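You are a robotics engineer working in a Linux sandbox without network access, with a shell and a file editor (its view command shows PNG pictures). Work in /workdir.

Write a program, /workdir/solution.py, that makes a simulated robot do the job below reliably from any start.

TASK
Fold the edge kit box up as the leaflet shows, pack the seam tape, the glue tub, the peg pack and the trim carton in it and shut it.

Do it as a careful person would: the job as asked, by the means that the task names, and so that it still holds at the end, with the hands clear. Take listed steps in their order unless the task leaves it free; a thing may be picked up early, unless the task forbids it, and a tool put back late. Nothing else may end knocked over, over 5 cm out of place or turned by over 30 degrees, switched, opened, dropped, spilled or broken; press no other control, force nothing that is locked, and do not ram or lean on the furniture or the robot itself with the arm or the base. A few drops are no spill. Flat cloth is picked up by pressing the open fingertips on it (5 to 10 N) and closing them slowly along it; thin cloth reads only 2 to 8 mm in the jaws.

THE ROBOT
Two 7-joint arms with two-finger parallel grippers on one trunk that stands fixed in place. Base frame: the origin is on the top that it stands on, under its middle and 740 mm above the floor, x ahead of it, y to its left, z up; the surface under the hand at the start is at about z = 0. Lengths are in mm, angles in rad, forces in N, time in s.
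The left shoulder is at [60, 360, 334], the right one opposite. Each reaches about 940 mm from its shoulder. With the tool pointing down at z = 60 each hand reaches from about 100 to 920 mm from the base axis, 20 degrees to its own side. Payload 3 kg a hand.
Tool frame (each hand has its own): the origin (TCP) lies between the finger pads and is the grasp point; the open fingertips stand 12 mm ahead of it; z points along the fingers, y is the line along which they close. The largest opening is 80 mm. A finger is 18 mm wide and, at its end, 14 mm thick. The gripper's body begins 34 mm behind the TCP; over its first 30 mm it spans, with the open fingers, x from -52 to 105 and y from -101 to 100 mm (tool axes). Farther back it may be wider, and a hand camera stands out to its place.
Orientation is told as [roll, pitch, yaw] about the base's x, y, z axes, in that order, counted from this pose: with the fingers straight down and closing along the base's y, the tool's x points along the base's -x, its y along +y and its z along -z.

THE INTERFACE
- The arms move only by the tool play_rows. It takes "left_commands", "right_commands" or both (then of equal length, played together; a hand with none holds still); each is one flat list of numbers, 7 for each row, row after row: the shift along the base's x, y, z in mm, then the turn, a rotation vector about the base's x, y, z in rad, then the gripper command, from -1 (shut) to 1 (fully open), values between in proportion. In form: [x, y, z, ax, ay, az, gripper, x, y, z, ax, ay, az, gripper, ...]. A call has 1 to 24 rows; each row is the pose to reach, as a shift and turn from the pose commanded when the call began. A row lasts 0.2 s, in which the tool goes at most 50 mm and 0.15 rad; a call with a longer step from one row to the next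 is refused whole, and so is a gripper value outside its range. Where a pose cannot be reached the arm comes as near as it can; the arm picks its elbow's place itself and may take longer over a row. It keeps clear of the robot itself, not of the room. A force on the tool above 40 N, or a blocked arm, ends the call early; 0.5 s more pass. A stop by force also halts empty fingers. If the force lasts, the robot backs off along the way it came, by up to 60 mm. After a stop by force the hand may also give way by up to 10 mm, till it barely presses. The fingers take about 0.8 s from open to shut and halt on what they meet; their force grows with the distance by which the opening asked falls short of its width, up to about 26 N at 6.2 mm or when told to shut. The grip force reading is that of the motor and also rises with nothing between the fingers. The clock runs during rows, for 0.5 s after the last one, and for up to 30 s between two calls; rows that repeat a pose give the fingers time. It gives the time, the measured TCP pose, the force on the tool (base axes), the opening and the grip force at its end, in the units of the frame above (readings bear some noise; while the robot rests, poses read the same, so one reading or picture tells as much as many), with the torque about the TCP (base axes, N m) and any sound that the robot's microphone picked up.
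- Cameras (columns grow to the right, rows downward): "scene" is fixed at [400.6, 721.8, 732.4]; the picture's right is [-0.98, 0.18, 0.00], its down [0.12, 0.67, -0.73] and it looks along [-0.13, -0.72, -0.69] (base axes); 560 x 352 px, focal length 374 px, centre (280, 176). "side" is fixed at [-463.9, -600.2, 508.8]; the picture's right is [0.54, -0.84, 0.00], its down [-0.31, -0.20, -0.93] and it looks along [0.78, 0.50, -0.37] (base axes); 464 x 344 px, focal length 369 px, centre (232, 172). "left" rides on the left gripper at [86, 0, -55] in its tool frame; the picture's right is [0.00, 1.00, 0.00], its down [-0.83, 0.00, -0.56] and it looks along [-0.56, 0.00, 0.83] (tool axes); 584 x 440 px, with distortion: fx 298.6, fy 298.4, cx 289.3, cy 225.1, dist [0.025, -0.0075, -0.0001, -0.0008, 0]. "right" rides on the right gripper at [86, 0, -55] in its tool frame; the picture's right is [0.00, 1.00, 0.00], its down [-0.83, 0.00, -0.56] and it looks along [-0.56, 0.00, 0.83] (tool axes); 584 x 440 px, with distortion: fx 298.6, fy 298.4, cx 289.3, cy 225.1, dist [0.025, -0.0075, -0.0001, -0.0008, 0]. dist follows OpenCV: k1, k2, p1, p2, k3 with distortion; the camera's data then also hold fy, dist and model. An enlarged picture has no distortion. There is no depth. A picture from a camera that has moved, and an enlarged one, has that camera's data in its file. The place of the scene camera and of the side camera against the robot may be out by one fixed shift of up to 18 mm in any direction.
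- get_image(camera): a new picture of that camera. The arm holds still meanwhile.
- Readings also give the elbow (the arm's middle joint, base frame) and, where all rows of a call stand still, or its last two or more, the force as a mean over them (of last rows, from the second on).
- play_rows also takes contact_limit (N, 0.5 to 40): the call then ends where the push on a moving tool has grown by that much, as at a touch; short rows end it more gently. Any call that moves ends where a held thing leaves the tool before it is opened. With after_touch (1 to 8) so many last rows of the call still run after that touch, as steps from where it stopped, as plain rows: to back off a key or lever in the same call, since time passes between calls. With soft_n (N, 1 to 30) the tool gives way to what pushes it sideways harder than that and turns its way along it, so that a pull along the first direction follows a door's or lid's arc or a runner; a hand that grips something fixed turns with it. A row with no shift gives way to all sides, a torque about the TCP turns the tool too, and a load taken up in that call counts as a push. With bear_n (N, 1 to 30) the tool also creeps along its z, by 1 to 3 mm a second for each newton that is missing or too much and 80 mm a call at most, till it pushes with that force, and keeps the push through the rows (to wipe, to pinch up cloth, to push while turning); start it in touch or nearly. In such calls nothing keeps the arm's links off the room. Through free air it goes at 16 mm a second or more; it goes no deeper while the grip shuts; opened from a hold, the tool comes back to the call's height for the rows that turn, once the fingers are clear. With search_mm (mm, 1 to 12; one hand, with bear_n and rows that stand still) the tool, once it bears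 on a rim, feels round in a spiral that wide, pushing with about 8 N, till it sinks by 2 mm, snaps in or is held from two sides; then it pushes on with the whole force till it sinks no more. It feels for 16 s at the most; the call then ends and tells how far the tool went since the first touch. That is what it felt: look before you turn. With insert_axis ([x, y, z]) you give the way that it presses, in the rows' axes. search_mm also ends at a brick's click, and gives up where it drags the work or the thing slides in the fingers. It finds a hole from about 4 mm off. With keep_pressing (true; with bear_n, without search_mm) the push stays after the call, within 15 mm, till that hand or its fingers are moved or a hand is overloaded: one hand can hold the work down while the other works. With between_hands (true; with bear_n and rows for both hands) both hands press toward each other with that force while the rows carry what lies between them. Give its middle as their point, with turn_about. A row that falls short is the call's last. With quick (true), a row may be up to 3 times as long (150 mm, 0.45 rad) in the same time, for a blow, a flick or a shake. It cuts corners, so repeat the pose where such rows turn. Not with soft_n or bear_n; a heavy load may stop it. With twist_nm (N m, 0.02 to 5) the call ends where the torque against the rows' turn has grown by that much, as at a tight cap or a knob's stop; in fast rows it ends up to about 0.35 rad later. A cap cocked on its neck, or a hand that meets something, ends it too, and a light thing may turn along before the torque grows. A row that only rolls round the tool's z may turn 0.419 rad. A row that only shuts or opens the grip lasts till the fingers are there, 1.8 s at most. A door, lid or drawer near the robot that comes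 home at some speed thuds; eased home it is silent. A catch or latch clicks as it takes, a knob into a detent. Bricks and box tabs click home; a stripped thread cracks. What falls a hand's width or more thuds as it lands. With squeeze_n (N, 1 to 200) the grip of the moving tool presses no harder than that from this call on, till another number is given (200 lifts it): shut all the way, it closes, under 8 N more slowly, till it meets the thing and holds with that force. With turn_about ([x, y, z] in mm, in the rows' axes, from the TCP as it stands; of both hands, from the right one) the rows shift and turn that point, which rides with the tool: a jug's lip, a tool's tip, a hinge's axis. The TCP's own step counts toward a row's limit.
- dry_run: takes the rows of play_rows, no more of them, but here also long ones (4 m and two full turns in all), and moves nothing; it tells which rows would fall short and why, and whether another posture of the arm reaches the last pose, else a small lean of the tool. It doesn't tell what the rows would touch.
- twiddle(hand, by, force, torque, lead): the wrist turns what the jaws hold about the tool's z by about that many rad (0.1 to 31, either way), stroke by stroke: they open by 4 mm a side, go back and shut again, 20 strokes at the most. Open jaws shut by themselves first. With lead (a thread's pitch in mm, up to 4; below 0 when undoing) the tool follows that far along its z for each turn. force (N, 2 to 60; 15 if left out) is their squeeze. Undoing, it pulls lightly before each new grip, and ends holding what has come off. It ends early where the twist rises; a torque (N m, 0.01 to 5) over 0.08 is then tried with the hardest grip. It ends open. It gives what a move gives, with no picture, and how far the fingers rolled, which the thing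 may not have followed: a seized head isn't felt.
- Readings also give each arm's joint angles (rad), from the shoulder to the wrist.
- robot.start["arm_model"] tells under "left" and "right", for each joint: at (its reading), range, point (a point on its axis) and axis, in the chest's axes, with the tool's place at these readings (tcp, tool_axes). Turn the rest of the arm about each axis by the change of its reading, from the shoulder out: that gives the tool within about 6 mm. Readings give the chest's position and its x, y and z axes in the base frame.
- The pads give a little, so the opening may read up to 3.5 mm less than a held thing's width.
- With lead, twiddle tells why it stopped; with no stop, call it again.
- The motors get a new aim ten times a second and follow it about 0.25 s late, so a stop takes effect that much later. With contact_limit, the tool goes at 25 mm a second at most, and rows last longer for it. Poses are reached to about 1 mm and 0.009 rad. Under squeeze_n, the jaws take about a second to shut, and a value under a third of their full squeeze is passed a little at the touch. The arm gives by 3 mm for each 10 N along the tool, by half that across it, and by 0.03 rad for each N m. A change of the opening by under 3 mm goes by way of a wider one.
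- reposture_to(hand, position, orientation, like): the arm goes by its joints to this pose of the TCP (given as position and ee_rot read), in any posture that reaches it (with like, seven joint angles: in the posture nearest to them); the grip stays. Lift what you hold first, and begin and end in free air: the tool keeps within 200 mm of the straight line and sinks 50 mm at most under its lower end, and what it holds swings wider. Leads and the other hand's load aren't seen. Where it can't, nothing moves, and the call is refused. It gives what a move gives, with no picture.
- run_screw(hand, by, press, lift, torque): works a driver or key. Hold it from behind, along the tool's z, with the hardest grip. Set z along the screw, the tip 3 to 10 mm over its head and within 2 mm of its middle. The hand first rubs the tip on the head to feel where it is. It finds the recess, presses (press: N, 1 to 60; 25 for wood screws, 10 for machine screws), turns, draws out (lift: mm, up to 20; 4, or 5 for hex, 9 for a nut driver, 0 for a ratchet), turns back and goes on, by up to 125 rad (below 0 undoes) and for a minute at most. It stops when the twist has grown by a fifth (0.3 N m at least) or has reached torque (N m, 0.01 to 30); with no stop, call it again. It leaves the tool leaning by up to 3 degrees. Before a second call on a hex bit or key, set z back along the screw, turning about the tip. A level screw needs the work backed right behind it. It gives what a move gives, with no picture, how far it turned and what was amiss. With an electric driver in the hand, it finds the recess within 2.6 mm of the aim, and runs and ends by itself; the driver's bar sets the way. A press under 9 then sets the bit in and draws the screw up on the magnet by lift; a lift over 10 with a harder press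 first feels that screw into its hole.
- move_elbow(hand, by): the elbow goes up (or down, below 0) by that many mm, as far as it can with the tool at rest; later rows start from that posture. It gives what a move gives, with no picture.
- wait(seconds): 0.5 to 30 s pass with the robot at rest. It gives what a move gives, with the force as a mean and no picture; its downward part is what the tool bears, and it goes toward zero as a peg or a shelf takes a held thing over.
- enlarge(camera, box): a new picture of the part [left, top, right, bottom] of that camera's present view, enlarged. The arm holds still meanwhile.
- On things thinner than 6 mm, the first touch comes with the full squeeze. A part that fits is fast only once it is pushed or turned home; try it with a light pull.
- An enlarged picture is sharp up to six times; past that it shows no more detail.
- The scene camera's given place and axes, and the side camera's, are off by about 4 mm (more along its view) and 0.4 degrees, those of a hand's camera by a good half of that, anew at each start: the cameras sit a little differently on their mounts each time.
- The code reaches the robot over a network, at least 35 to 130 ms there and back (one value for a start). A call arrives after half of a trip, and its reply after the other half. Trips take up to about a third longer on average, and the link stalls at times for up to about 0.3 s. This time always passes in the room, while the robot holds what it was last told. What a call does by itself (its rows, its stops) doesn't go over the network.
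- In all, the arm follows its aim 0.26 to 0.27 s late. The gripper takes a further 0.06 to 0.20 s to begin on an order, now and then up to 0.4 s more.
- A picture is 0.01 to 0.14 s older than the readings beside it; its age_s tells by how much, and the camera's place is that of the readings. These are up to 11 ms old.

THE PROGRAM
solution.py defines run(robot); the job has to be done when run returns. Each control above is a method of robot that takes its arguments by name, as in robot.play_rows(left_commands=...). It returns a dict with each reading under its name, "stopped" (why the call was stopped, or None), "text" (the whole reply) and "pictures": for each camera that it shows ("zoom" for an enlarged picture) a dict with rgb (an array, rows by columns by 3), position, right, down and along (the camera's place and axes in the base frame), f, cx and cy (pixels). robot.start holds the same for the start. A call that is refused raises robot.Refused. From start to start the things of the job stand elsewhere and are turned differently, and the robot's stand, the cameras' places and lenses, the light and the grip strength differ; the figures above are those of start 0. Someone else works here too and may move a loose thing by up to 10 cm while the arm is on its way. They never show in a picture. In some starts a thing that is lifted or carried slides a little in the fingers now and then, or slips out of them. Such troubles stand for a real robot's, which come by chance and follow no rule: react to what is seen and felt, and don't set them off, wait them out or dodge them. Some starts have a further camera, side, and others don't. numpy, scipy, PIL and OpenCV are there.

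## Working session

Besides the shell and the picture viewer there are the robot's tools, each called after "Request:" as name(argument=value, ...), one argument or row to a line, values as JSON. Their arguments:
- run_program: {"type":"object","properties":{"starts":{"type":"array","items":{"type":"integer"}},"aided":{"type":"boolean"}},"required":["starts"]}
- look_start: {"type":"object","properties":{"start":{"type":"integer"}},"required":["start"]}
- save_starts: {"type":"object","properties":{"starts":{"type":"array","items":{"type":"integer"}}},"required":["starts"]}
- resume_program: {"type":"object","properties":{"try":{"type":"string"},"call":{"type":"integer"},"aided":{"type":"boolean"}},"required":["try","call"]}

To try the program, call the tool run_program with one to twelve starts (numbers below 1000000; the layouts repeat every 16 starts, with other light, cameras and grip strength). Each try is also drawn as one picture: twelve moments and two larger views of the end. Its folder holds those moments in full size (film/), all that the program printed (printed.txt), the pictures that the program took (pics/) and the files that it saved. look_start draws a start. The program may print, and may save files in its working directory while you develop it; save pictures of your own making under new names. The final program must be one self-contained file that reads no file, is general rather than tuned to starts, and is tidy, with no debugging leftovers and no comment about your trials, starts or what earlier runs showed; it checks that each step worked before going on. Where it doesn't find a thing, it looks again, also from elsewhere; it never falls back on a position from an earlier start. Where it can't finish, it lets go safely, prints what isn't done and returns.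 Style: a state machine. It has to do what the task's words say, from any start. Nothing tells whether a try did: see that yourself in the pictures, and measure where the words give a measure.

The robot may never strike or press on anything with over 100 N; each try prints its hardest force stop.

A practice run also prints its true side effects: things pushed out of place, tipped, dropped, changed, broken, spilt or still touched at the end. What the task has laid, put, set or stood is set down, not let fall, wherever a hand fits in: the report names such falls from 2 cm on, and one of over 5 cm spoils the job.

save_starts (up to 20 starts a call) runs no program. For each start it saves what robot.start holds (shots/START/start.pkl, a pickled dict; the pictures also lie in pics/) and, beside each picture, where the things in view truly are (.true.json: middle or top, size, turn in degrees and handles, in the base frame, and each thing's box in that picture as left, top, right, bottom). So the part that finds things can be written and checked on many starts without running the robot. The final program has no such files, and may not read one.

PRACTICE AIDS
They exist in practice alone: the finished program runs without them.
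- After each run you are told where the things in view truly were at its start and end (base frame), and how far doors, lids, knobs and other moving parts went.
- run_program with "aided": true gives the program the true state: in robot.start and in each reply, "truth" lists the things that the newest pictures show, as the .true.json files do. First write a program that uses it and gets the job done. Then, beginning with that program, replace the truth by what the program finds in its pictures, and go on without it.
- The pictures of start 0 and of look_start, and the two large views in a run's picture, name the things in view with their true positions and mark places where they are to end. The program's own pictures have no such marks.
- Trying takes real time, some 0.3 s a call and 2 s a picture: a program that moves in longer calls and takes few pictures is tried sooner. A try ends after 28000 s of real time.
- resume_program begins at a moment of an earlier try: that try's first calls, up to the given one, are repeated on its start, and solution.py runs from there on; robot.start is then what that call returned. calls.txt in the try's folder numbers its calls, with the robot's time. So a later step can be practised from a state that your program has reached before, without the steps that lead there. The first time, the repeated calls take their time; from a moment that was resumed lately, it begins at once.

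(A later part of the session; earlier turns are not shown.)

```bash
cd /workdir && cat src/50_folding*
```

```text
# ---------------------------------------------------------------- folding

# The places of the box at which both hands reach what a step needs.
SIDES_AT = Frame(269, -48, 0)
HALFWAY_AT = Frame(278, -150, 12)
EAR_AT = Frame(267, -52, 12)
FRONT_AT = Frame(273, -18, 27)
BACK_AT = Frame(278, -195, -6)
WING_AT = Frame(325, -100, 33)
PACK_AT = Frame(316, -60, -10)

SPRING_BACK = 0.58   # a crease comes to rest at this share of the angle that it was held at
SIDE = {'left': -1, 'right': 1}
OTHER = {'left': 'right', 'right': 'left'}
SLOTS = (0, -75.2, 0)
FAR_EDGE = (-FINGER_HALF, 0.0, TIP)   # the fingertips' edge that faces away from the camera


class Rake:
    """Two open fingers side by side that lift a flat panel by its edge and fold it.

    In its frame the hinge runs along y and x points to the panel's edge. Finger 1 leads, on the side `lead`.
    """

    def __init__(self, frame, length, opening, lead, yaw=180):
        self.frame, self.length, self.opening, self.lead = frame, length, opening, lead
        self.upright = turn_z(yaw) @ TOOL_DOWN
        self.half = opening / 2 + FINGER_THICK

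    def corner(self, finger):
        return self.upright.T @ (-FINGER_HALF, finger * self.lead * self.half, -TIP)

    def pose(self, finger, p, yaw=0.0, roll=0.0, lean=0.0):
        R = turn_z(yaw * self.lead) @ turn((1, 0, 0), roll * self.lead) @ turn((0, 1, 0), lean) @ self.upright
        return self.frame.put(p, self.frame.Q @ R, self.opening, self.corner(finger))

    def where(self, finger, pose):
        return self.frame.local(pose.p + pose.R @ self.corner(finger))

    def against(self, angle, offset, most_lean):
        """The pose that holds the panel at that angle; the hinge lies `offset` farther out than was seen."""
        lean = np.interp(angle, (60, 138), (0, most_lean))
        overlap = np.interp(angle, (45, 85), (5, 10))
        edge = self.length * heading(angle) + CARD / 2 * heading(angle - 90)
        x, z = edge - overlap * heading(max(angle, 90 + lean) if angle > 90 + lean else 90 - lean)
        return self.pose(0, (x + offset, 0, z + CARD / 2), lean=lean)


def slot_grip(box, height, opening=None):
    return box.put(np.add(SLOTS, (0, 0, height)), box.tool(90, 35, 90), opening, FAR_EDGE)


def lid_point(wall, lid, along, flap=0.0, out=0.0):
    """y and z of a point on the outside of the lid, or of the flap if it lies `out` from the flap's hinge."""
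    last = wall + lid + (flap if out else 0)
    return ((81.5, CARD / 2) + 49 * heading(wall) + along * heading(wall + lid) + out * heading(last)
            + CARD / 2 * heading(last - 90))


def from_behind(box, x, place, lean, opening):
    """The left hand behind the lid with its fingers side by side and their front edge at that y and z."""
    return box.put((x, *place), box.tool(-90, lean, 90), opening, FAR_EDGE)


class Folder:
    """The steps that fold and shut the box."""

    def __init__(self, arms, bench):
        self.arms, self.bench = arms, bench

    # -- holding and carrying

    def hold_down(self, hand, x, y, R):
        box = self.bench.box
        self.arms.move(hand, box.put((x, y, 30), R, 0), box.put((x, y, 15), R))
        if not self.arms.move(hand, box.put((x, y, -5), R), contact_limit=3, step=2):
            raise Trouble('the holding hand finds nothing to press on')
        self.arms.bear(hand, 25, 4, keep_pressing=True)

    def side_grip(self, box, hand, side, lean, height=24.0, opening=0.0):
        y = -45 if hand == 'right' else 25
        return box.put((86.5 * SIDE[side], y, height), box.tool(90 * SIDE[hand], lean, -90 * SIDE[hand]), opening)

    def check_pinch(self, hand, what):
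        if not 0.8 < self.arms.width(hand) < 5:
            raise Trouble(f'the {what} is not between the fingers')

    def hold_side(self, hand, side, lean):
        box, slant = self.bench.box, 25 * cos(self.bench.angle(side + ' side'))
        grip = self.side_grip(box, hand, side, lean)
        astride = moved(grip, box.Q[:, 0] * SIDE[side] * slant, 36)
        self.arms.travel(**{hand: raised(astride, 60)})
        self.arms.move(hand, astride, step=15)
        self.arms.move(hand, *[grip] * 5, squeeze_n=FULL_SQUEEZE)
        self.check_pinch(hand, side + ' side')

    def carry(self, hand, side, lean, goal):
        self.arms.move(hand, self.side_grip(goal, hand, side, lean, 24.5), step=11, spin=2.3)
        self.check_pinch(hand, side + ' side')
        self.bench.box = goal

    def let_go(self, hand):
        self.arms.stay(hand, 3, 32)

    def carry_blank(self, hand, goal):
        """Carry the flat blank with a fingertip's edge in each of its two slots."""
        arms, box = self.arms, self.bench.box
        arms.travel(**{hand: slot_grip(box, 110, 80), OTHER[hand]: ASIDE[OTHER[hand]]})
        self.bench.glance()
        box = self.bench.box
        arms.settle(hand, slot_grip(box, 8), step=25)
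        arms.move(hand, slot_grip(box, -3), contact_limit=3, step=1)
        arms.bear(hand, 4, 3)
        arms.stay(hand, 4, 0, squeeze_n=15)
        if not 52 < arms.width(hand) < 62:
            raise Trouble('the fingers missed the slots')
        slots = box.point(SLOTS) * (0, 2 / 3, 0) + goal.point(SLOTS) * (1, 1 / 3, 0)
        straightened = Frame(*slots[:2], goal.yaw).child(0, -SLOTS[1])
        arms.move(hand, slot_grip(box, 3), step=2)
        arms.move(hand, slot_grip(straightened, 3), slot_grip(goal, 3), step=10, spin=2.3)
        arms.move(hand, slot_grip(goal, 1), step=2)
        arms.stay(hand, 3, 80)
        self.bench.box = goal
        self.bench.look()

    def bring(self, goal):
        """See to it that the box stands at the goal."""
        def is_within(distance, angle):
            return np.linalg.norm(bench.box.o - goal.o) < distance and abs(bench.box.yaw - goal.yaw) < angle

        bench = self.bench
        if is_within(9, 2.5):
            return bench.box
        if bench.angle('left side') < 60:
            if shoulder_room('right', slot_grip(bench.box, 110)) < NEAREST_WRIST - 15:
                self.carry_blank('left', HALFWAY_AT)
            self.carry_blank('right', goal)
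        else:
            if bench.angle('back wall') < 10:
                hand, side, leans = 'left', 'left', (15, 15)
                self.arms.travel(right=ASIDE['right'])
            elif bench.clearance(self.side_grip(bench.box, 'right', 'right', 18)) > -5:
                hand, side, leans = 'right', 'right', (18, 18)
            else:
                hand, side, leans = 'right', 'left', (20, 2)
            self.hold_side(hand, side, leans[0])
            self.carry(hand, side, leans[1], goal)
            self.let_go(hand)
            bench.look()
        if not is_within(15, 4):
            raise Trouble('the box did not come along')
        return bench.box

    # -- creasing a flat panel

    def lift_edge(self, hand, rake, lifts):
        """Bear against the panel's cut edge and take it up by friction, one finger after the other.

        `lifts` lists the angle, force and pace of each stage. Gives how much farther out the edge lay than was seen.
        """
        arms, out, length, y = self.arms, rake.frame.Q[:, 0], rake.length, rake.lead * rake.half
        yaw, roll = math.degrees(2.7 / rake.half), math.degrees(2.3 / rake.half) - 0.5
        inward = (-out).tolist()
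        arms.move(hand, rake.pose(1, (length + 6, y, 30), yaw), rake.pose(1, (length + 6, y, 7), yaw))
        arms.settle(hand, rake.pose(1, (length + 4, y, 1), yaw, -0.5), step=1.5)
        if not arms.shift(hand, -11 * out, step=0.8, contact_limit=2.5):
            raise Trouble('the finger finds no edge')
        arms.stay(hand, 5, bear_n=8, insert_axis=inward)
        spot = rake.where(1, arms.pose(hand)) + (0, 0, 4.5)
        arms.move(hand, rake.pose(1, spot, yaw, roll), rake.pose(1, spot, 0, roll),
                  step=1, spin=48 / rake.half, bear_n=8, insert_axis=inward)
        spot = rake.where(-1, arms.pose(hand))
        arms.move(hand, rake.pose(-1, spot, -yaw, roll), step=1, spin=54 / rake.half, bear_n=8, insert_axis=inward)
        offset, angle = rake.where(-1, arms.pose(hand))[0] - length, math.degrees(4.5 / length)
        for goal, force, pace in lifts:
            arc = [length * (heading(a) - heading(angle)) for a in np.linspace(angle, goal, 5)[1:]]
            arms.move(hand, *[moved(arms.aim[hand], x * out - z * DOWN) for x, z in arc],
                      step=pace, bear_n=force, insert_axis=inward)
            angle = goal
            if arms.force(hand) @ out < 1.2:
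                raise Trouble('the edge slipped off the finger')
        return offset

    def crease(self, name, hand, rake, holder, top, lean, lifts=((14, 13, 1.2), (35, 13, 1.8))):
        """Fold a panel over to the angle `top` and let it spring back, while the other hand holds the box down."""
        arms, bench = self.arms, self.bench
        x, y, R = holder
        arms.travel(**{OTHER[hand]: bench.box.put((x, y, 85), R, 0), hand: rake.pose(0, (rake.length + 10, 0, 70))})
        self.hold_down(OTHER[hand], x, y, R)
        bench.hoped = {name: SPRING_BACK * top}
        if bench.angle(name) < 10:
            start, offset = 45, self.lift_edge(hand, rake, lifts)
        else:
            start, offset = bench.angle(name), 0.0
            arms.move(hand, rake.against(start, 12, lean), step=10)
        arms.move(hand, *[rake.against(a, offset, lean) for a in np.linspace(start, top, 20)], step=5)
        arms.wait(5.5)
        arms.move(hand, *[rake.against(a, offset, lean) for a in np.linspace(top, 0.44 * top, 6)], step=8)
        bench.look()

    def fold_side(self, side):
        box, s = self.bring(SIDES_AT), SIDE[side]
        rake = Rake(box.child(86.5 * s, -20, 90 - 90 * s), 49, 80, s, yaw=0)
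        holder = (-45 * s, 45, box.tool(0, 10, 120) if s > 0 else box.tool(-180, 15, 50))
        self.crease(side + ' side', 'right', rake, holder, 140, 22, ((14, 11, 1.3), (35, 12, 2)))
        self.bench.expect(side + ' side', 68, 100)

    def fold_flap(self):
        """Left well short of square, the flap will spring against the front wall and keep the lid down."""
        box = self.bring(BACK_AT)
        self.crease('flap', 'left', Rake(box.child(0, 283.4, 90), 40, 80, 1), (3, 165, box.tool(93, 14, -118)), 100, 20)
        self.bench.expect('flap', 40, 75)

    def fold_wing(self, side):
        box, s = self.bring(BACK_AT if side == 'left' else WING_AT), SIDE[side]
        rake = Rake(box.child(81.5 * s, 220, 90 - 90 * s), 40, 44, s)
        holder = (-45 * s, 164, box.tool(45, 10, -125) if s > 0 else box.tool(160, 7, 180))
        self.crease(side + ' wing', 'left', rake, holder, 156, 20 if s > 0 else 14)
        self.bench.expect(side + ' wing', 82, 102)

    # -- the ears

    def turn_ear(self, hand, side, top):
        """Sweep the ear at that hand's end of the side wall round to the angle `top` and let it spring back."""
        arms, box, sx, sy = self.arms, self.bench.box, SIDE[side], -SIDE[hand]

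        def pose(angle, gap=0.0):
            along, normal = np.array([-sx * sin(angle), sy * cos(angle)]), np.array([sx * cos(angle), sy * sin(angle)])
            radius = np.interp(angle, (0, 60, 90), (40, 44, 48)) if angle <= 90 else np.interp(angle, (90, 130), (35.7, 40))
            x, y = (86.5 * sx, 78.5 * sy) + radius * along + (CARD / 2 + gap) * normal
            R = box.tool(-90 * sy, np.interp(angle, (0, 100), (0, 20)), 90 * sy)
            R = turn((0, 1, 0), np.interp(angle, (0, 70), (8, 0)) * (sx < 0)) @ R
            return box.put((x, y, 30), R, 45, (-FINGER_HALF, sx * sy * (22.5 + FINGER_THICK * (angle > 90)), TIP))

        arms.travel(**{hand: raised(pose(0, 17), 55)})
        arms.move(hand, pose(0, 17), step=20)
        self.bench.hoped[f'{side} {"back" if sy > 0 else "front"} ear'] = SPRING_BACK * top
        arms.move(hand, *[pose(a) for a in np.linspace(0, top, 30)], step=6)
        arms.wait(4)
        pressed = np.linalg.norm(arms.force(hand))
        arms.move(hand, *[pose(a) for a in np.linspace(top, 0.44 * top, 8)], step=10)
        arms.rise(100, [hand])
        if pressed < 1.2:
            raise Trouble(f'the finger missed the {side} ear')

    def fold_front_ear(self, side):
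        self.hold_side('left', side, 15)
        self.carry('left', side, 15, EAR_AT if side == 'right' else FRONT_AT)
        self.bench.glance()
        self.turn_ear('right', side, 140)
        self.let_go('left')
        self.bench.look()
        self.bench.expect(side + ' front ear', 60, 100)

    def fold_back_ears(self):
        self.hold_side('right', 'right', 15)
        self.carry('right', 'right', 15, BACK_AT)
        self.bench.glance()
        for side in HANDS:
            self.turn_ear('left', side, 156)
        self.let_go('right')
        self.bench.look()
        for side in HANDS:
            self.bench.expect(side + ' back ear', 60, 100)

    # -- the front wall

    def roll_front(self, box):
        """Raise the front wall over the ears with one finger and roll the inner wall over into the box."""
        def raising(angle):
            turned = np.interp(angle, (45, 90), (0, 1))
            clearance = FINGER_HALF * cos(90 * turned) + FINGER_THICK / 2 * sin(90 * turned)
            y = -81.5 - offset - 104.5 * cos(angle) - CARD / 2 * sin(angle) - clearance
            z = CARD / 2 + 104.5 * sin(angle) - np.interp(angle, (30, 55), (5, 13))
            return box.put((46, y, z), box.tool(90 + 90 * turned, 10 * turned, -45), 80, (0, -40 - FINGER_THICK / 2, TIP))

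        def rolling(angle):
            y, z = (-81.5 - offset, 50.5) + 7 * heading(90 - angle / 2) + 33 * heading(90 - angle) + 1.5 * heading(180 - angle)
            return box.put((46, y, z), box.tool(180, 10, -45), 80, (0, -40 - FINGER_THICK, TIP))

        rake, holder = Rake(box.child(0, -81.5, -90), 105.5, 80, -1), box.tool(-180, 15, 90)
        self.arms.travel(left=box.put((-35, 52, 95), holder, 0), right=rake.pose(0, (113, 0, 70)))
        self.hold_down('left', -35, 52, holder)
        offset = self.lift_edge('right', rake, ((8, 7, 1.5), (19, 6, 2.2), (30, 4.5, 2.5)))
        self.arms.move('right', *[raising(a) for a in range(35, 91, 5)], step=7)
        self.arms.move('right', *[rolling(a) for a in np.linspace(10, 88, 9)], step=4)

    def lock_front(self, box):
        """Straddle both walls, pinch the inner one against the outer and press its tabs home into the slots."""
        def inner_pad(y, z, opening, lean=0.0):
            return box.put((46, y, z), box.tool(180, lean, -60), opening, (0, -opening / 2, TIP))

        arms = self.arms
        arms.move('right', *[inner_pad(-53 + 2 * u, 54 - 6 * u, 80 - 30 * u, 10) for u in np.linspace(0, 1, 7)[1:]],
                  step=1.5, squeeze_n=FULL_SQUEEZE)
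        arms.move('right', inner_pad(-50, 38, 46, 6), step=2.5)
        arms.move('right', inner_pad(-54, 24, 36), step=2.5)
        arms.rise(45, ['left'])
        arms.move('right', inner_pad(-50, 8, 36), step=2.5)
        arms.move('right', inner_pad(-58, 8, 26), step=2.5)
        arms.stay('right', 3, 0)
        for _ in range(10):
            if arms.width('right') > 9.8:
                arms.wait(1.5)
        if not 6 < arms.width('right') < 11:
            raise Trouble('the inner wall does not close up to the front wall')
        y = box.local(arms.tip('right'))[1] + 2
        arms.stay('right', 4, 28)
        arms.rise(85, ['right'])
        arms.move('right', *[box.put((30, y, z), box.tool(180), 0) for z in (75, 75, 75, 62)], step=10)
        arms.move('right', box.put((30, y, 45), box.tool(180)), contact_limit=3, step=2)
        for force in (6, 12, 20, 28):
            arms.bear('right', force, 6)
        if not 50 < arms.tip('right')[2] < 53:
            raise Trouble('the tabs are not in their slots')
        arms.rise(120, ['right'])
        arms.travel(right=HOME['right'])

    def fold_front(self):
        box = self.bring(FRONT_AT)
        self.bench.hoped = dict(TRAY)
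        self.roll_front(box)
        self.lock_front(box)
        self.bench.folds.update(TRAY)
        self.bench.locked = set(TRAY)
        self.bench.look()

    # -- the back wall and the lid

    def lift_lid(self):
        """Take the lid up off the table by its right wing, so that a finger gets behind it."""
        def grip(wall, lid, tilt, opening=0.0, off=0.0):
            y, z = lid_point(wall, lid, 120) + (33.5 + off) * heading(wall + lid + 90)
            return box.put((81.5, y, z), box.tool(-90, tilt, -90), opening, (0, 0, 0))

        arms, box = self.arms, self.bring(WING_AT)
        self.hold_side('right', 'left', 23)
        arms.travel(left=grip(0, 0, 9, 32, 55))
        arms.move('left', grip(0, 0, 9, 32), step=20)
        arms.stay('left', 5, 0, squeeze_n=14)
        self.check_pinch('left', 'wing')
        self.bench.hoped = {'back wall': 23.0, 'lid': 0.0}
        arms.move('left', *[grip(*stage) for stage in ((1, 6, 11), (4, 14, 14), (14, 20, 19))], step=6)
        arms.move('left', *[grip(*stage) for stage in ((28, 20, 22), (42, 20, 26), (54, 20, 30))], step=8)
        arms.wait(3)
        arms.move('left', *[grip(*stage) for stage in ((44, 16, 25), (32, 12, 18), (24, 8, 14))], step=8)
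        self.let_go('left')
        arms.move('left', grip(24, 8, 14, 32, 60), step=20)
        self.let_go('right')
        self.bench.look()
        self.bench.expect('back wall', 12, 60)

    def raise_lid(self):
        """Push the lid from behind till the back wall stands upright. Gives the way by which the left hand came."""
        def at_rim(wall, lid):
            return from_behind(box, np.interp(wall + lid, (30, 66), (-38, -10)),
                               lid_point(wall, lid, 153) - 16 * heading(70), 20, 60)

        def on_back(wall, lid, along, lean):
            return from_behind(box, -10, lid_point(wall, lid, along), lean, 60)

        box, wall, lid = self.bench.box, self.bench.angle('back wall'), self.bench.angle('lid')
        self.hold_side('right', 'right', 27)
        way = [at_rim(*stage) for stage in ((wall, lid), (31, 7), (40, 15), (48, 18)) if wall + lid <= sum(stage) < 70]
        way += [on_back(*stage) for stage in ((60, 20, 136, 22), (70, 22, 128, 22), (85, 22, 115, 22), (90, 25, 105, 24))
                if sum(stage[:2]) > wall + lid - 15]
        way.insert(0, moved(way[0], 25 * box.Q[:, 1]))
        self.arms.travel(left=moved(way[0], box.Q @ (0, 10, 90)))
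        self.arms.move('left', way[0], step=25)
        self.arms.move('left', *way[1:], step=11)
        return way

    def raise_back_wall(self):
        self.bring(PACK_AT)
        way = self.raise_lid()
        self.bench.hoped = {'back wall': 40.0, 'lid': 10.0}
        self.arms.wait(3)
        self.arms.move('left', *way[-2::-1], step=14)
        self.arms.rise(220, ['left'])
        self.let_go('right')
        self.bench.look()
        self.bench.expect('back wall', 25, 95)

    def shut_lid(self):
        """Swing the lid over, steer its flap in behind the front wall and press the lid down."""
        def at_front(place):
            return box.put((35, *place), box.tool(90, 33, -68), 0, FAR_EDGE)

        def on_flap(lid, flap):
            return at_front(lid_point(90, lid, 153, flap, 24))

        def on_lid(lid):
            return from_behind(box, -15, lid_point(90, lid, 94), 24, 50)

        def at_back(*place):
            return from_behind(box, -10, place, 22, 40)

        def on_top(y, z):
            return box.put((-15, y, z), box.tool(-90, 28, 90), 40)

        arms, bench, box = self.arms, self.bench, self.bring(PACK_AT)
        self.raise_lid()
        arms.move('left', on_lid(37), step=8)
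        self.let_go('right')
        arms.move('right', box.put((86.5, -70, 72), box.tool(90, 28, -90)), at_front((-125, 110)), step=20)
        arms.move('left', on_lid(48), on_lid(58), on_lid(66), step=7)
        bench.folds.update({'back wall': 90.0, 'lid': 65.0})
        bench.glance()
        box, flap = bench.box, bench.angle('flap')
        arms.move('right', moved(on_flap(67, flap + 4), box.Q @ (0, -8, 14)), step=20)
        arms.move('right', on_flap(67, flap + 4), step=4)
        arms.move('left', moved(arms.aim['left'], box.Q @ (0, 10, 20)), at_back(95, 90), at_back(92, 36), step=20)
        arms.move('left', at_back(83.5, 36), step=4)
        bench.hoped = {'back wall': 88.0, 'lid': 92.0, 'flap': 87.0}
        stages = ((69, 68), (70, 80), (70, 92), (70, 105), (74, 104), (77, 101))
        arms.move('right', *[on_flap(*stage) for stage in stages], step=2.5)
        arms.bear('right', 10, 4, keep_pressing=True)
        arms.move('left', at_back(100, 36), at_back(100, 100), on_top(18, 96), step=20)
        arms.move('left', on_top(12, 72), on_top(9, 56), step=3)
        arms.sync('right')
        arms.move('right', *[moved(arms.aim['right'], box.Q @ by) for by in ((0, -3, 6), (0, -50, 40))], step=6)
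        arms.wait(3)
        arms.shift('left', -15 * DOWN, step=2)
        bench.look()
        if bench.angle('back wall') + bench.angle('lid') < 174:
            raise Trouble('the lid does not stay shut')
```

```bash
cd /workdir && cat src/60_packing* src/20_vision*
```

```text
# ---------------------------------------------------------------- handling the items

WORK_AREA = ((40, 160), (100, -120), (183, -275), (360, -290), (392, -260), (445, -130), (440, 60), (390, 300))
LANE = 365.0          # up to this x a hand may turn freely
GRIP_HEIGHT = 7.5     # of the fingertips over an item's foot
ITEM_SQUEEZE = 14
CARRY_HEIGHT = 32     # of an item's foot, which passes over the other items
OVER_THE_WALL = 62
ACROSS = BASE.tool(90)
Held = namedtuple('Held', 'hand item size')
# How far the wrist leans, and toward which heading, counted from the side opposite to the camera.
LEANS = ([(0, 0), (12, 0), (12, 180), (22, 0), (32, 0), (42, 0)]
         + [(lean, side * toward) for lean, toward in ((11, 90), (20, 35), (33, 21), (44, 17)) for side in (-1, 1)])


def in_lane(pose):
    return moved(pose, (min(0.0, LANE - pose.p[0]), 0, 0))


def span(item, place, R):
    """The item's size along the line on which the fingers close."""
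    return item.length if abs(R[:, 1] @ place.Q[:, 0]) > 0.7 else item.width


def item_grip(item, place, R, foot=0.0):
    """The pose in which the open fingers stand round the item, as low as the lower fingertip can go."""
    opening = min(80, span(item, place, R) + 16)
    dip = (opening / 2 + FINGER_THICK) * abs(R[2, 1]) + FINGER_HALF * abs(R[2, 0])
    return place.put((0, 0, foot + max(GRIP_HEIGHT, dip + 2) + 4), R, opening, (0, 0, TIP - 4))


class Packer:
    """The steps that move the items: out of the way at first, and into the box later."""

    def __init__(self, arms, bench):
        self.arms, self.bench, self.held, self.packed = arms, bench, None, []

    # -- planning

    def others(self, item):
        return TABLE.draw(*(footprint(other, place) for other, place in self.bench.places.items() if other != item))

    def open_spots(self, item, taken):
        """The places, off the mask `taken`, at which the upright right hand could put and take the item."""
        bench = self.bench
        taken = taken | TABLE.grow(TABLE.draw(*plates(bench.box, bench.folds)), 16) | (1 - cv2.medianBlur(bench.bare, 5))
        room = np.ones(((item.width + 56) // 8 * 2 + 1, (item.length + 20) // 8 * 2 + 1), np.uint8)
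        spots = TABLE.places()[cv2.dilate(taken | self.others(item), room) == 0]
        distance = np.linalg.norm(spots[:, :2] - SHOULDER['right'], axis=1)
        return spots[(distance > NEAREST_WRIST + 20) & (distance < 700) & (spots[:, 0] > 250)]

    def first_clear(self, item, spots, costs, R, yaw):
        """The cheapest of the spots at which the hand has room, both as it comes and upright."""
        for x, y, _ in spots[np.argsort(costs)]:
            place = Frame(x, y, yaw)
            if min(self.bench.clearance(item_grip(item, place, tool)) for tool in (R, BASE.tool(yaw))) > 5:
                return place
        raise Trouble(f'there is no room for the {item.name}')

    def grips(self, hand, item, plain):
        """The tool's orientations in which the item may be taken where it lies, the best first.

        A plain grip is upright and across the item's width.
        """
        place, options = self.bench.places[item], []
        room = cv2.distanceTransform(1 - self.others(item), cv2.DIST_L2, 5)
        for yaw in place.yaw + np.arange(0, 360, 15 if item.round else 180 if plain or item.length > 72 else 90):
            size = span(item, place, BASE.tool(yaw))
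            tips = [place.o[:2] + side * (size / 2 + 14) * heading(yaw + 90) for side in (-1, 1)]
            gap = min(min(TABLE.at(room, tip), 10) for tip in tips) * TABLE.cell - 9
            x, y = place.o[:2] - SHOULDER[hand]
            if gap < 0 or abs(wrap(yaw - math.degrees(math.atan2(y, x)) - 45 * SIDE[hand])) > 150:
                continue
            for lean, toward in LEANS[:1] if plain else LEANS:
                grip = item_grip(item, place, BASE.tool(yaw, lean, yaw + toward))
                clear = min(self.bench.clearance(pose) for pose in (grip, raised(grip, 32), backed_off(grip, 110)))
                if clear > 0 and shoulder_room(hand, grip) > NEAREST_WRIST:
                    effort = lean + 60 * abs(grip.R[2, 1]) + size - item.width + 0.04 * abs(wrap(yaw - 90))
                    options.append((effort + 2 * max(0, 10 - min(gap, clear)), grip.R))
        return [R for _, R in sorted(options, key=lambda option: option[0])]

    def is_parked(self, item):
        in_the_way = TABLE.grow(TABLE.draw(WORK_AREA), 16) & TABLE.draw(footprint(item, self.bench.places[item]))
        return not in_the_way.any() and bool(self.grips('right', item, plain=True))

    def approach(self, hand, grip):
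        """The way to the pose from which the hand looks at the item before it takes it."""
        hover = backed_off(grip, 110)
        gate = raised(moved(hover, (np.clip(hover.p[0], 240, LANE) - hover.p[0], 0, 0)), 60)
        if shoulder_room(hand, gate) < NEAREST_WRIST + 20:
            gate = raised(hover, 30)
        return route(hand, self.arms.aim[hand], gate) + [hover]

    def reachable_grip(self, hand, item, plain):
        for R in self.grips(hand, item, plain)[:16]:
            grip = item_grip(item, self.bench.places[item], R)
            if self.arms.reaches(hand, self.approach(hand, grip) + [grip, raised(grip, CARRY_HEIGHT)]):
                return grip
        return None

    # -- taking and setting down

    def spot(self, hand, item, foot=0.0):
        """Find the item in the hand's picture, about where it is thought to be. Tells whether it lay there."""
        known = self.bench.places[item]
        score, place = fit_item(self.bench.view(hand), item, known, foot)
        if score < (0.5 if foot else 0.85):
            raise Trouble(f'the {item.name} is not where it was')
        place = Frame(*place.o[:2], known.yaw + (0 if item.round else wrap(place.yaw - known.yaw, 0, 180)))
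        self.bench.places[item] = place
        return np.linalg.norm(place.o - known.o) < 15 and abs(place.yaw - known.yaw) < 15

    def check_held(self):
        hand, item, size = self.held
        if not size - 6 < self.arms.width(hand) < size + 3:
            raise Trouble(f'the {item.name} is not between the fingers')

    def take(self, hand, item, grip):
        """Grip the item and lift it. Gives the pose in which it was gripped."""
        arms, known = self.arms, self.bench.places[item]
        arms.move(hand, *self.approach(hand, grip))
        if not self.spot(hand, item):
            raise Trouble(f'the {item.name} has been moved')
        place = self.bench.places[item]
        grip = item_grip(item, place, turn_z(place.yaw - known.yaw) @ grip.R)
        arms.move(hand, raised(grip, item.height + 5))
        if arms.move(hand, grip, contact_limit=4, step=4):
            raise Trouble(f'a finger came down on something beside the {item.name}')
        arms.stay(hand, 2, 0, squeeze_n=ITEM_SQUEEZE)
        self.held = Held(hand, item, span(item, place, grip.R))
        self.check_held()
        arms.move(hand, raised(grip, CARRY_HEIGHT, 0), step=10)
        self.check_held()
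        return grip

    def convey(self, *path, step=25):
        self.arms.move(self.held.hand, *[raised(pose, 0, 0) for pose in path], step=step)
        self.check_held()

    def lower(self, grip):
        """Lower the held item till it bears on something. Gives how far above the pose `grip` that was."""
        hand = self.held.hand
        if not self.arms.move(hand, raised(grip, 8, 0), contact_limit=3, step=5):
            self.arms.move(hand, raised(grip, -6, 0), contact_limit=2, step=1.5)
        return self.arms.pose(hand).p[2] - grip.p[2]

    def release(self, play):
        self.arms.stay(self.held.hand, 3, min(80, self.held.size + play))
        self.held = None

    def set_down(self, grip, place):
        hand, item, _ = self.held
        self.lower(grip)
        self.release(16)
        self.bench.places[item] = place
        self.arms.move(hand, raised(grip, 30), backed_off(grip, 110), step=20)
        self.spot(hand, item)
        self.arms.move(hand, raised(in_lane(self.arms.aim[hand]), 70))

    def put_aside(self):
        """Set down whatever a hand still holds, where it is."""
        if self.held:
            hand = self.held.hand
            self.arms.sync(hand)
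            self.arms.shift(hand, (self.arms.tip(hand)[2] - GRIP_HEIGHT + 3) * DOWN, contact_limit=2.5, step=3)
            self.release(8)

    # -- clearing the table

    def park(self, item, grip):
        """Carry the item to a free spot outside the work area."""
        spots = self.open_spots(item, TABLE.draw(WORK_AREA))
        place = self.first_clear(item, spots, spots @ (0.6, 1, 0), ACROSS, 90)
        goal = item_grip(item, place, ACROSS)
        start, end = raised(self.take('right', item, grip), CARRY_HEIGHT), raised(goal, CARRY_HEIGHT)
        self.convey(in_lane(start), *route('right', in_lane(start), in_lane(end)), end)
        self.set_down(goal, place)

    def fetch(self, hand, item, grip):
        """Carry the item, without turning it, to the nearest spot at which the upright right hand can take it."""
        origin = self.bench.places[item]
        spots = self.open_spots(item, TABLE.grow(self.others(item), 25))
        spots = spots[np.linalg.norm(spots[:, :2] - SHOULDER[hand], axis=1) < 720]
        place = self.first_clear(item, spots, np.linalg.norm(spots - origin.o, axis=1), grip.R, origin.yaw)
        goal = moved(self.take(hand, item, grip), place.o - self.bench.places[item].o)
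        self.convey(raised(goal, CARRY_HEIGHT))
        self.set_down(goal, place)

    def move_one(self, items):
        """Park one of the items, or else fetch one from where it is hard to take."""
        for hand, plain in (('right', True), ('right', False), ('left', False)):
            if not plain:
                self.arms.home()
            self.arms.travel(**{OTHER[hand]: ASIDE[OTHER[hand]]})
            for item in items:
                grip = self.reachable_grip(hand, item, plain)
                if grip and plain:
                    return self.park(item, grip)
                if grip:
                    self.fetch(hand, item, grip)
                    return self.arms.home()
        raise Trouble('no hand reaches the ' + ' or the '.join(item.name for item in items))

    def clear_table(self):
        for _ in range(3 * len(ITEMS)):
            in_the_way = [item for item in ITEMS if not self.is_parked(item)]
            if not in_the_way:
                return self.bench.look()
            self.move_one(in_the_way)
        raise Trouble('the table is not clear')

    # -- packing

    def slide(self, item, box):
        """Push the item along the floor with the shut fingers, which have no room to set it down by a wall."""
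        def pusher(x, z):
            return box.put((x - math.copysign(item.width / 2 + FINGER_THICK, item.slide), item.berth[1], z), box.tool(90), 0)

        start = item.berth[0] - math.copysign(5, item.slide)
        self.arms.move('right', *[pusher(start, 42)] * 3, step=10)
        if self.arms.move('right', pusher(start, 11), contact_limit=3, step=5):
            raise Trouble(f'a finger came down on the {item.name}')
        self.arms.move('right', pusher(item.berth[0] + item.slide, 11), contact_limit=4, step=4)
        self.arms.shift('right', -box.Q[:, 0] * math.copysign(3, item.slide), step=3)

    def check_packed(self, items):
        box = self.bench.box
        self.arms.rise(100, ['right'])
        self.arms.move('right', box.put((0, 0, 170), box.tool(90), 80))
        for item in items:
            self.spot('right', item, CARD)
            x, y, _ = box.local(footprint(item, self.bench.places[item])).T
            if np.abs(x).max() > 81 or y.min() < -70 or y.max() > 79:
                raise Trouble(f'the {item.name} is in the way of the lid')

    def pack(self, item):
        arms, box = self.arms, self.bench.box
        grip = self.reachable_grip('right', item, plain=True)
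        if not grip:
            self.move_one([item])
            return self.pack(item)
        start = raised(self.take('right', item, grip), CARRY_HEIGHT)
        goal = item_grip(item, box.child(*item.berth, 90), box.tool(90), CARD)
        before = item_grip(item, box.child(60, -165, 90), box.tool(90), CARRY_HEIGHT)
        out = in_lane(moved(start, (0, min(0.0, before.p[1] - start.p[1]), 0)))
        self.convey(out, *route('right', out, before))
        self.convey(raised(before, OVER_THE_WALL - CARRY_HEIGHT), raised(goal, OVER_THE_WALL - CARD), step=20)
        if self.lower(goal) > 10:
            raise Trouble(f'the {item.name} came down on something')
        self.release(8)
        arms.move('right', raised(goal, 32, arms.aim['right'].opening), step=8)
        if item.slide:
            self.slide(item, box)
        self.bench.places[item] = box.child(item.berth[0] + item.slide, item.berth[1], 90)
        self.check_packed([item])
        self.packed.append(item)
        self.bench.look()


# ---------------------------------------------------------------- vision

TABLE_BALANCE = np.array([0.74, 1.0, 1.13], np.float32)   # red, green and blue of the table in neutral light
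TABLE_COLOUR = (202, 10, 0.17)                            # hue, its spread and the least saturation
CARD_COLOUR = (38, 16, 0.24)


def sample(image, uv, outside=0.0):
    """Bilinear look-up at the pixel places uv, an array of rows by columns by 2."""
    uv = (uv - 0.5).astype(np.float32)
    return cv2.remap(image, uv[..., 0], uv[..., 1], cv2.INTER_LINEAR, borderValue=(outside,) * 3)


class View:
    """A hand camera's picture. `seat` is that camera's mounting error: a shift in mm, then a turn in degrees."""

    def __init__(self, picture, seat):
        self.seat = seat
        self.origin = np.array(picture['position'], float)
        self.axes = Rotation.from_matrix([picture[k] for k in ('right', 'down', 'along')]).as_matrix()
        self.focal = np.array([picture['f'], picture.get('fy', picture['f'])])
        self.centre = np.array([picture['cx'], picture['cy']])
        self.dist = picture.get('dist', np.zeros(5))
        rgb = cv2.GaussianBlur(picture['rgb'].astype(np.float32), (0, 0), 0.7)
        self.hsv = cv2.cvtColor(rgb / 255, cv2.COLOR_RGB2HSV)
        bluish = rgb[self.coloured(203, 35, 0.08) > 0] + 1
        if len(bluish) > 10000:
            rgb *= TABLE_BALANCE / np.median(bluish / bluish[:, 1:2], 0)
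            self.hsv = cv2.cvtColor(rgb / 255, cv2.COLOR_RGB2HSV)
        self.warmth = rgb[..., 0] - rgb[..., 2]
        self.tint = self.warmth / (rgb.sum(2) + 30)
        self.table, self.card = self.coloured(*TABLE_COLOUR), self.coloured(*CARD_COLOUR)

    def coloured(self, hue, spread, saturation):
        near = np.abs(wrap(self.hsv[..., 0] - hue)) < spread
        return (near & (self.hsv[..., 1] > saturation) & (self.hsv[..., 2] > 0.07)).astype(np.float32)

    def evidence(self, item):
        """1 where the picture has the item's colour, -1 where it has that of something else, otherwise 0."""
        own = self.coloured(*item.colour)
        others = [self.table] + [self.coloured(*other.colour) for other in ITEMS if other != item]
        if abs(item.colour[0] - CARD_COLOUR[0]) > CARD_COLOUR[1]:
            others.append(self.card)
        return np.where(own > 0, own, -np.max(others, 0))

    def project(self, points):
        q = ((points - self.origin) @ self.axes.T - self.seat[:3]) @ turn(self.seat[3:], 1.0)
        x, y = (np.clip(q[..., k] / np.maximum(q[..., 2], 1.0), -1.6, 1.6) for k in (0, 1))
        k1, k2, p1, p2, k3 = self.dist
        r2 = x * x + y * y
        gain = 1 + r2 * (k1 + r2 * (k2 + r2 * k3))
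        bent = (x * gain + 2 * p1 * x * y + p2 * (r2 + 2 * x * x), y * gain + p1 * (r2 + 2 * y * y) + 2 * p2 * x * y)
        return np.stack(bent, -1) * self.focal + self.centre

    def silhouette(self, bodies, zoom=1):
        """The mask of convex bodies, each given by its corners."""
        mask = np.zeros(np.multiply(self.table.shape, zoom), np.uint8)
        pixels = np.int32((self.project(np.vstack(bodies)) * zoom - 0.5) * 16)
        for corners in np.split(pixels, np.cumsum([len(body) for body in bodies])[:-1]):
            cv2.fillConvexPoly(mask, cv2.convexHull(corners), 1, shift=4)
        return mask

    def edges(self, box, folds, reach):
        """Seek the card's edge against the table within `reach` pixels of the box's expected outline.

        Gives the rim samples at which it is found, the normals there and the places found, and all rim samples
        at which it should show.
        """
        points, ways = rims(box, folds)
        uv = self.project(points)
        along = self.project(points + ways) - uv
        normal = along[:, ::-1] * (1, -1) / (np.linalg.norm(along, axis=1, keepdims=True) + 1e-9)
        mask = self.silhouette(plates(box, folds), zoom=4)
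        steps = np.array([-4, -2, -0.5, 0.5, 2, 4])
        covered = sample(mask, 4 * (uv[:, None] + steps[:, None] * normal[:, None]), 1) > 0
        ahead = ~covered[:, 3:].any(1) & covered[:, :3].all(1)
        behind = ~covered[:, :3].any(1) & covered[:, 3:].all(1)
        normal[behind] *= -1
        index = np.flatnonzero(ahead | behind)
        if not len(index):
            return index, normal[index], uv[index], index
        uv, normal = uv[index], normal[index]
        steps = np.arange(-reach - 3, reach + 3.1, 0.5)
        line = uv[:, None] + steps[:, None] * normal[:, None]
        warmth, tint = sample(self.warmth, line), sample(self.tint, line)
        table, card = sample(self.table, line), sample(self.card, line)
        drop = (warmth[:, 4:-8] - warmth[:, 8:-4]) * (card[:, :-12] > 0.5) * (tint[:, 12:] < -0.02)
        best, row = drop.argmax(1), np.arange(len(index))
        window = warmth[row[:, None], best[:, None] + np.arange(2, 11)]
        share = (window - window[:, -1:]) / np.maximum(window[:, :1] - window[:, -1:], 1e-3)
        offset = steps[best + 2] + 0.5 * np.clip(share, 0, 1).sum(1) - 0.25
        found = drop[row, best] > 8
        in_sight = (table + card)[:, [2 * reach, 2 * reach + 12]].min(1) > 0.5
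        return index[found], normal[found], (uv + offset[:, None] * normal)[found], index[found | in_sight]


class Grid:
    """A level grid onto which pictures are laid, and in which outlines are sought."""

    def __init__(self, low, high, cell):
        self.low, self.cell = np.array(low, float), cell
        self.shape = tuple(np.round((high - self.low) / cell).astype(int) + 1)

    def places(self, height=0.0):
        return np.dstack([np.stack(np.indices(self.shape), -1) * self.cell + self.low, np.full(self.shape, height)])

    def layers(self, views, pick, height=0.0):
        places = self.places(height)
        return np.array([sample(pick(view), view.project(places)) for view in views])

    def at(self, layer, point):
        return layer[tuple(np.clip(np.round((point[:2] - self.low) / self.cell), 0, np.subtract(self.shape, 1)).astype(int))]

    def draw(self, *outlines):
        mask = np.zeros(self.shape, np.uint8)
        for outline in outlines:
            cells = (np.asarray(outline)[:, :2] - self.low) / self.cell
            cv2.fillConvexPoly(mask, cv2.convexHull(np.int32(np.round(cells[:, ::-1] * 16))), 1, shift=4)
        return mask

    def grow(self, mask, margin):
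        return np.uint8(cv2.distanceTransform(1 - mask, cv2.DIST_L2, 5) <= margin / self.cell)

    def match(self, evidence, outlines, yaws, band, hole=0.0, flank=(0.0, 0.0)):
        """The score and place at which the outlines cover the most evidence and the band round them the least.

        A round hole in the middle and the strip that a shift by `flank` sweeps count for neither.
        """
        outlines = [np.asarray(outline)[:, :2] for outline in outlines]
        half = np.linalg.norm(np.vstack(outlines), axis=1).max() + band + np.linalg.norm(flank)
        half = np.full(2, math.ceil(half / self.cell) * self.cell)
        stamp, best = Grid(-half, half, self.cell), (-np.inf, None)
        for yaw in yaws:
            turned = [outline @ turn_z(yaw)[:2, :2].T for outline in outlines]
            top = stamp.draw(*turned) & (np.linalg.norm(stamp.places(), axis=2) >= hole / 2)
            whole = stamp.draw(*(np.vstack([outline, outline + flank]) for outline in turned))
            ring = stamp.grow(whole, band) - whole
            score = cv2.filter2D(evidence, -1, np.float32(top / top.sum() - ring / ring.sum()),
                                 borderType=cv2.BORDER_CONSTANT)
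            if score.max() > best[0]:
                peak = np.unravel_index(score.argmax(), score.shape)
                best = (float(score.max()), Frame(*(self.low + np.multiply(peak, self.cell)), yaw))
        return best


TABLE = Grid((-120, -860), (720, 660), 4.0)
Fit = namedtuple('Fit', 'box folds matched share')


def search_item(views, item):
    """How well the item shows anywhere on the table, and its rough place."""
    layers = TABLE.layers(views, lambda view: view.evidence(item), item.height)
    evidence = layers.sum(0) / (np.abs(layers).sum(0) + 0.3)
    return TABLE.match(evidence, [item.outline()], [0] if item.round else range(-90, 90, 10), 12, item.hole)


def fit_item(view, item, near, foot=0.0, reach=45.0):
    """How well the item shows about the given place, standing at the height `foot`, and its exact place."""
    grid = Grid(near.o[:2] - reach - 55, near.o[:2] + reach + 55, 1.0)
    evidence = grid.layers([view], lambda view: view.evidence(item), foot + item.height)[0]
    evidence += 0.3 * (1 - np.abs(evidence))
    flank = (view.origin - near.o)[:2] * item.height / (view.origin[2] - foot)
    score, place = grid.match(evidence, [item.outline()], [0] if item.round else range(-90, 90, 6), 6, item.hole, flank)
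    if not item.round:
        score, place = grid.match(evidence, [item.outline()], place.yaw + np.arange(-4, 5), 6, item.hole, flank)
    return score, place


def bare_table(views, box, folds):
    """The mask of the table that is seen bare or lies under the box."""
    seen = np.uint8(TABLE.layers(views, lambda view: view.table).max(0) > 0.5)
    return seen | TABLE.grow(TABLE.draw(*plates(box, folds)), 12)


def search_leaflet(bare):
    """The place of the leaflet, a tall tent that stands on the table and faces the robot."""
    return TABLE.match(1 - 2 * np.float32(bare), [LEAFLET], range(-24, 25, 3), 30)[1]


def search_box(views, folds):
    """The rough place at which the box's footprint best covers the card that is seen."""
    evidence = np.clip(TABLE.layers(views, lambda view: view.card - 2 * view.table).sum(0), -1, 1)
    return TABLE.match(evidence, plates(BASE, folds), range(-90, 91, 5), 24)[1]


def align_box(views, box, folds, free=()):
    """Move the box and its free folds, in ever smaller steps, till it covers the most card: cover, place, folds."""
    evidence = [view.card - view.table for view in views]

    def cover(x):
        bodies = plates(Frame(*x[:3]), {**folds, **dict(zip(free, x[3:]))})
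        return sum(cv2.sumElems(layer * view.silhouette(bodies))[0] for view, layer in zip(views, evidence))

    x = np.array([*box.o[:2], box.yaw] + [folds.get(name, 0.0) for name in free])
    best = cover(x)
    for size in (12, 12, 6, 6, 3):
        for step in np.diag([size, size, size / 3] + [size / 2] * len(free)):
            for signed in (step, -step):
                for _ in range(5):
                    score = cover(x + signed)
                    if score < best + 10:
                        break
                    x, best = x + signed, score
    return best, Frame(*x[:3]), {**folds, **dict(zip(free, x[3:]))}


def fit_box(views, box, folds, free=(), seats=(), reaches=(10, 6, 4, 3, 3)):
    """Fit the box's place, the free fold angles and the given camera seats to the card's outline."""
    def unpack(x):
        for k, seat in enumerate(seats):
            seat[:] = x[3 + len(free) + 6 * k:][:6]
        return Frame(*x[:3]), {**folds, **dict(zip(free, x[3:]))}

    def misses(x, seen):
        points = rims(*unpack(x))[0]
        return np.concatenate([((view.project(points[index]) - uv) * normal).sum(1)
                               for view, (index, normal, uv, _) in zip(views, seen)])

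    prior = np.array([*box.o[:2], box.yaw] + [folds.get(name, 0.0) for name in free] + [0.0] * 6 * len(seats))
    spread = np.array([30, 30, 10] + [3] * len(free) + [1.5, 1.5, 3, 0.15, 0.15, 0.15] * len(seats))
    x = prior.copy()
    for reach in reaches:
        seen = [view.edges(*unpack(x), reach) for view in views]
        miss = misses(x, seen)
        slope = np.stack([(misses(x + step, seen) - miss) / 0.05 for step in 0.05 * np.eye(len(x))], 1)
        change = np.zeros(len(x))
        for scale in np.geomspace(reach, reach / 4, 5):
            weighted = slope.T / (1 + ((miss + slope @ change) / scale) ** 2)
            change = -np.linalg.solve(weighted @ slope + np.diag(spread ** -2.0),
                                      weighted @ miss + (x - prior) / spread ** 2)
        x += change
    matched = int((np.abs(misses(x, seen)) < 1.5).sum())
    return Fit(*unpack(x), matched, matched / max(1, sum(len(s[3]) for s in seen)))
```

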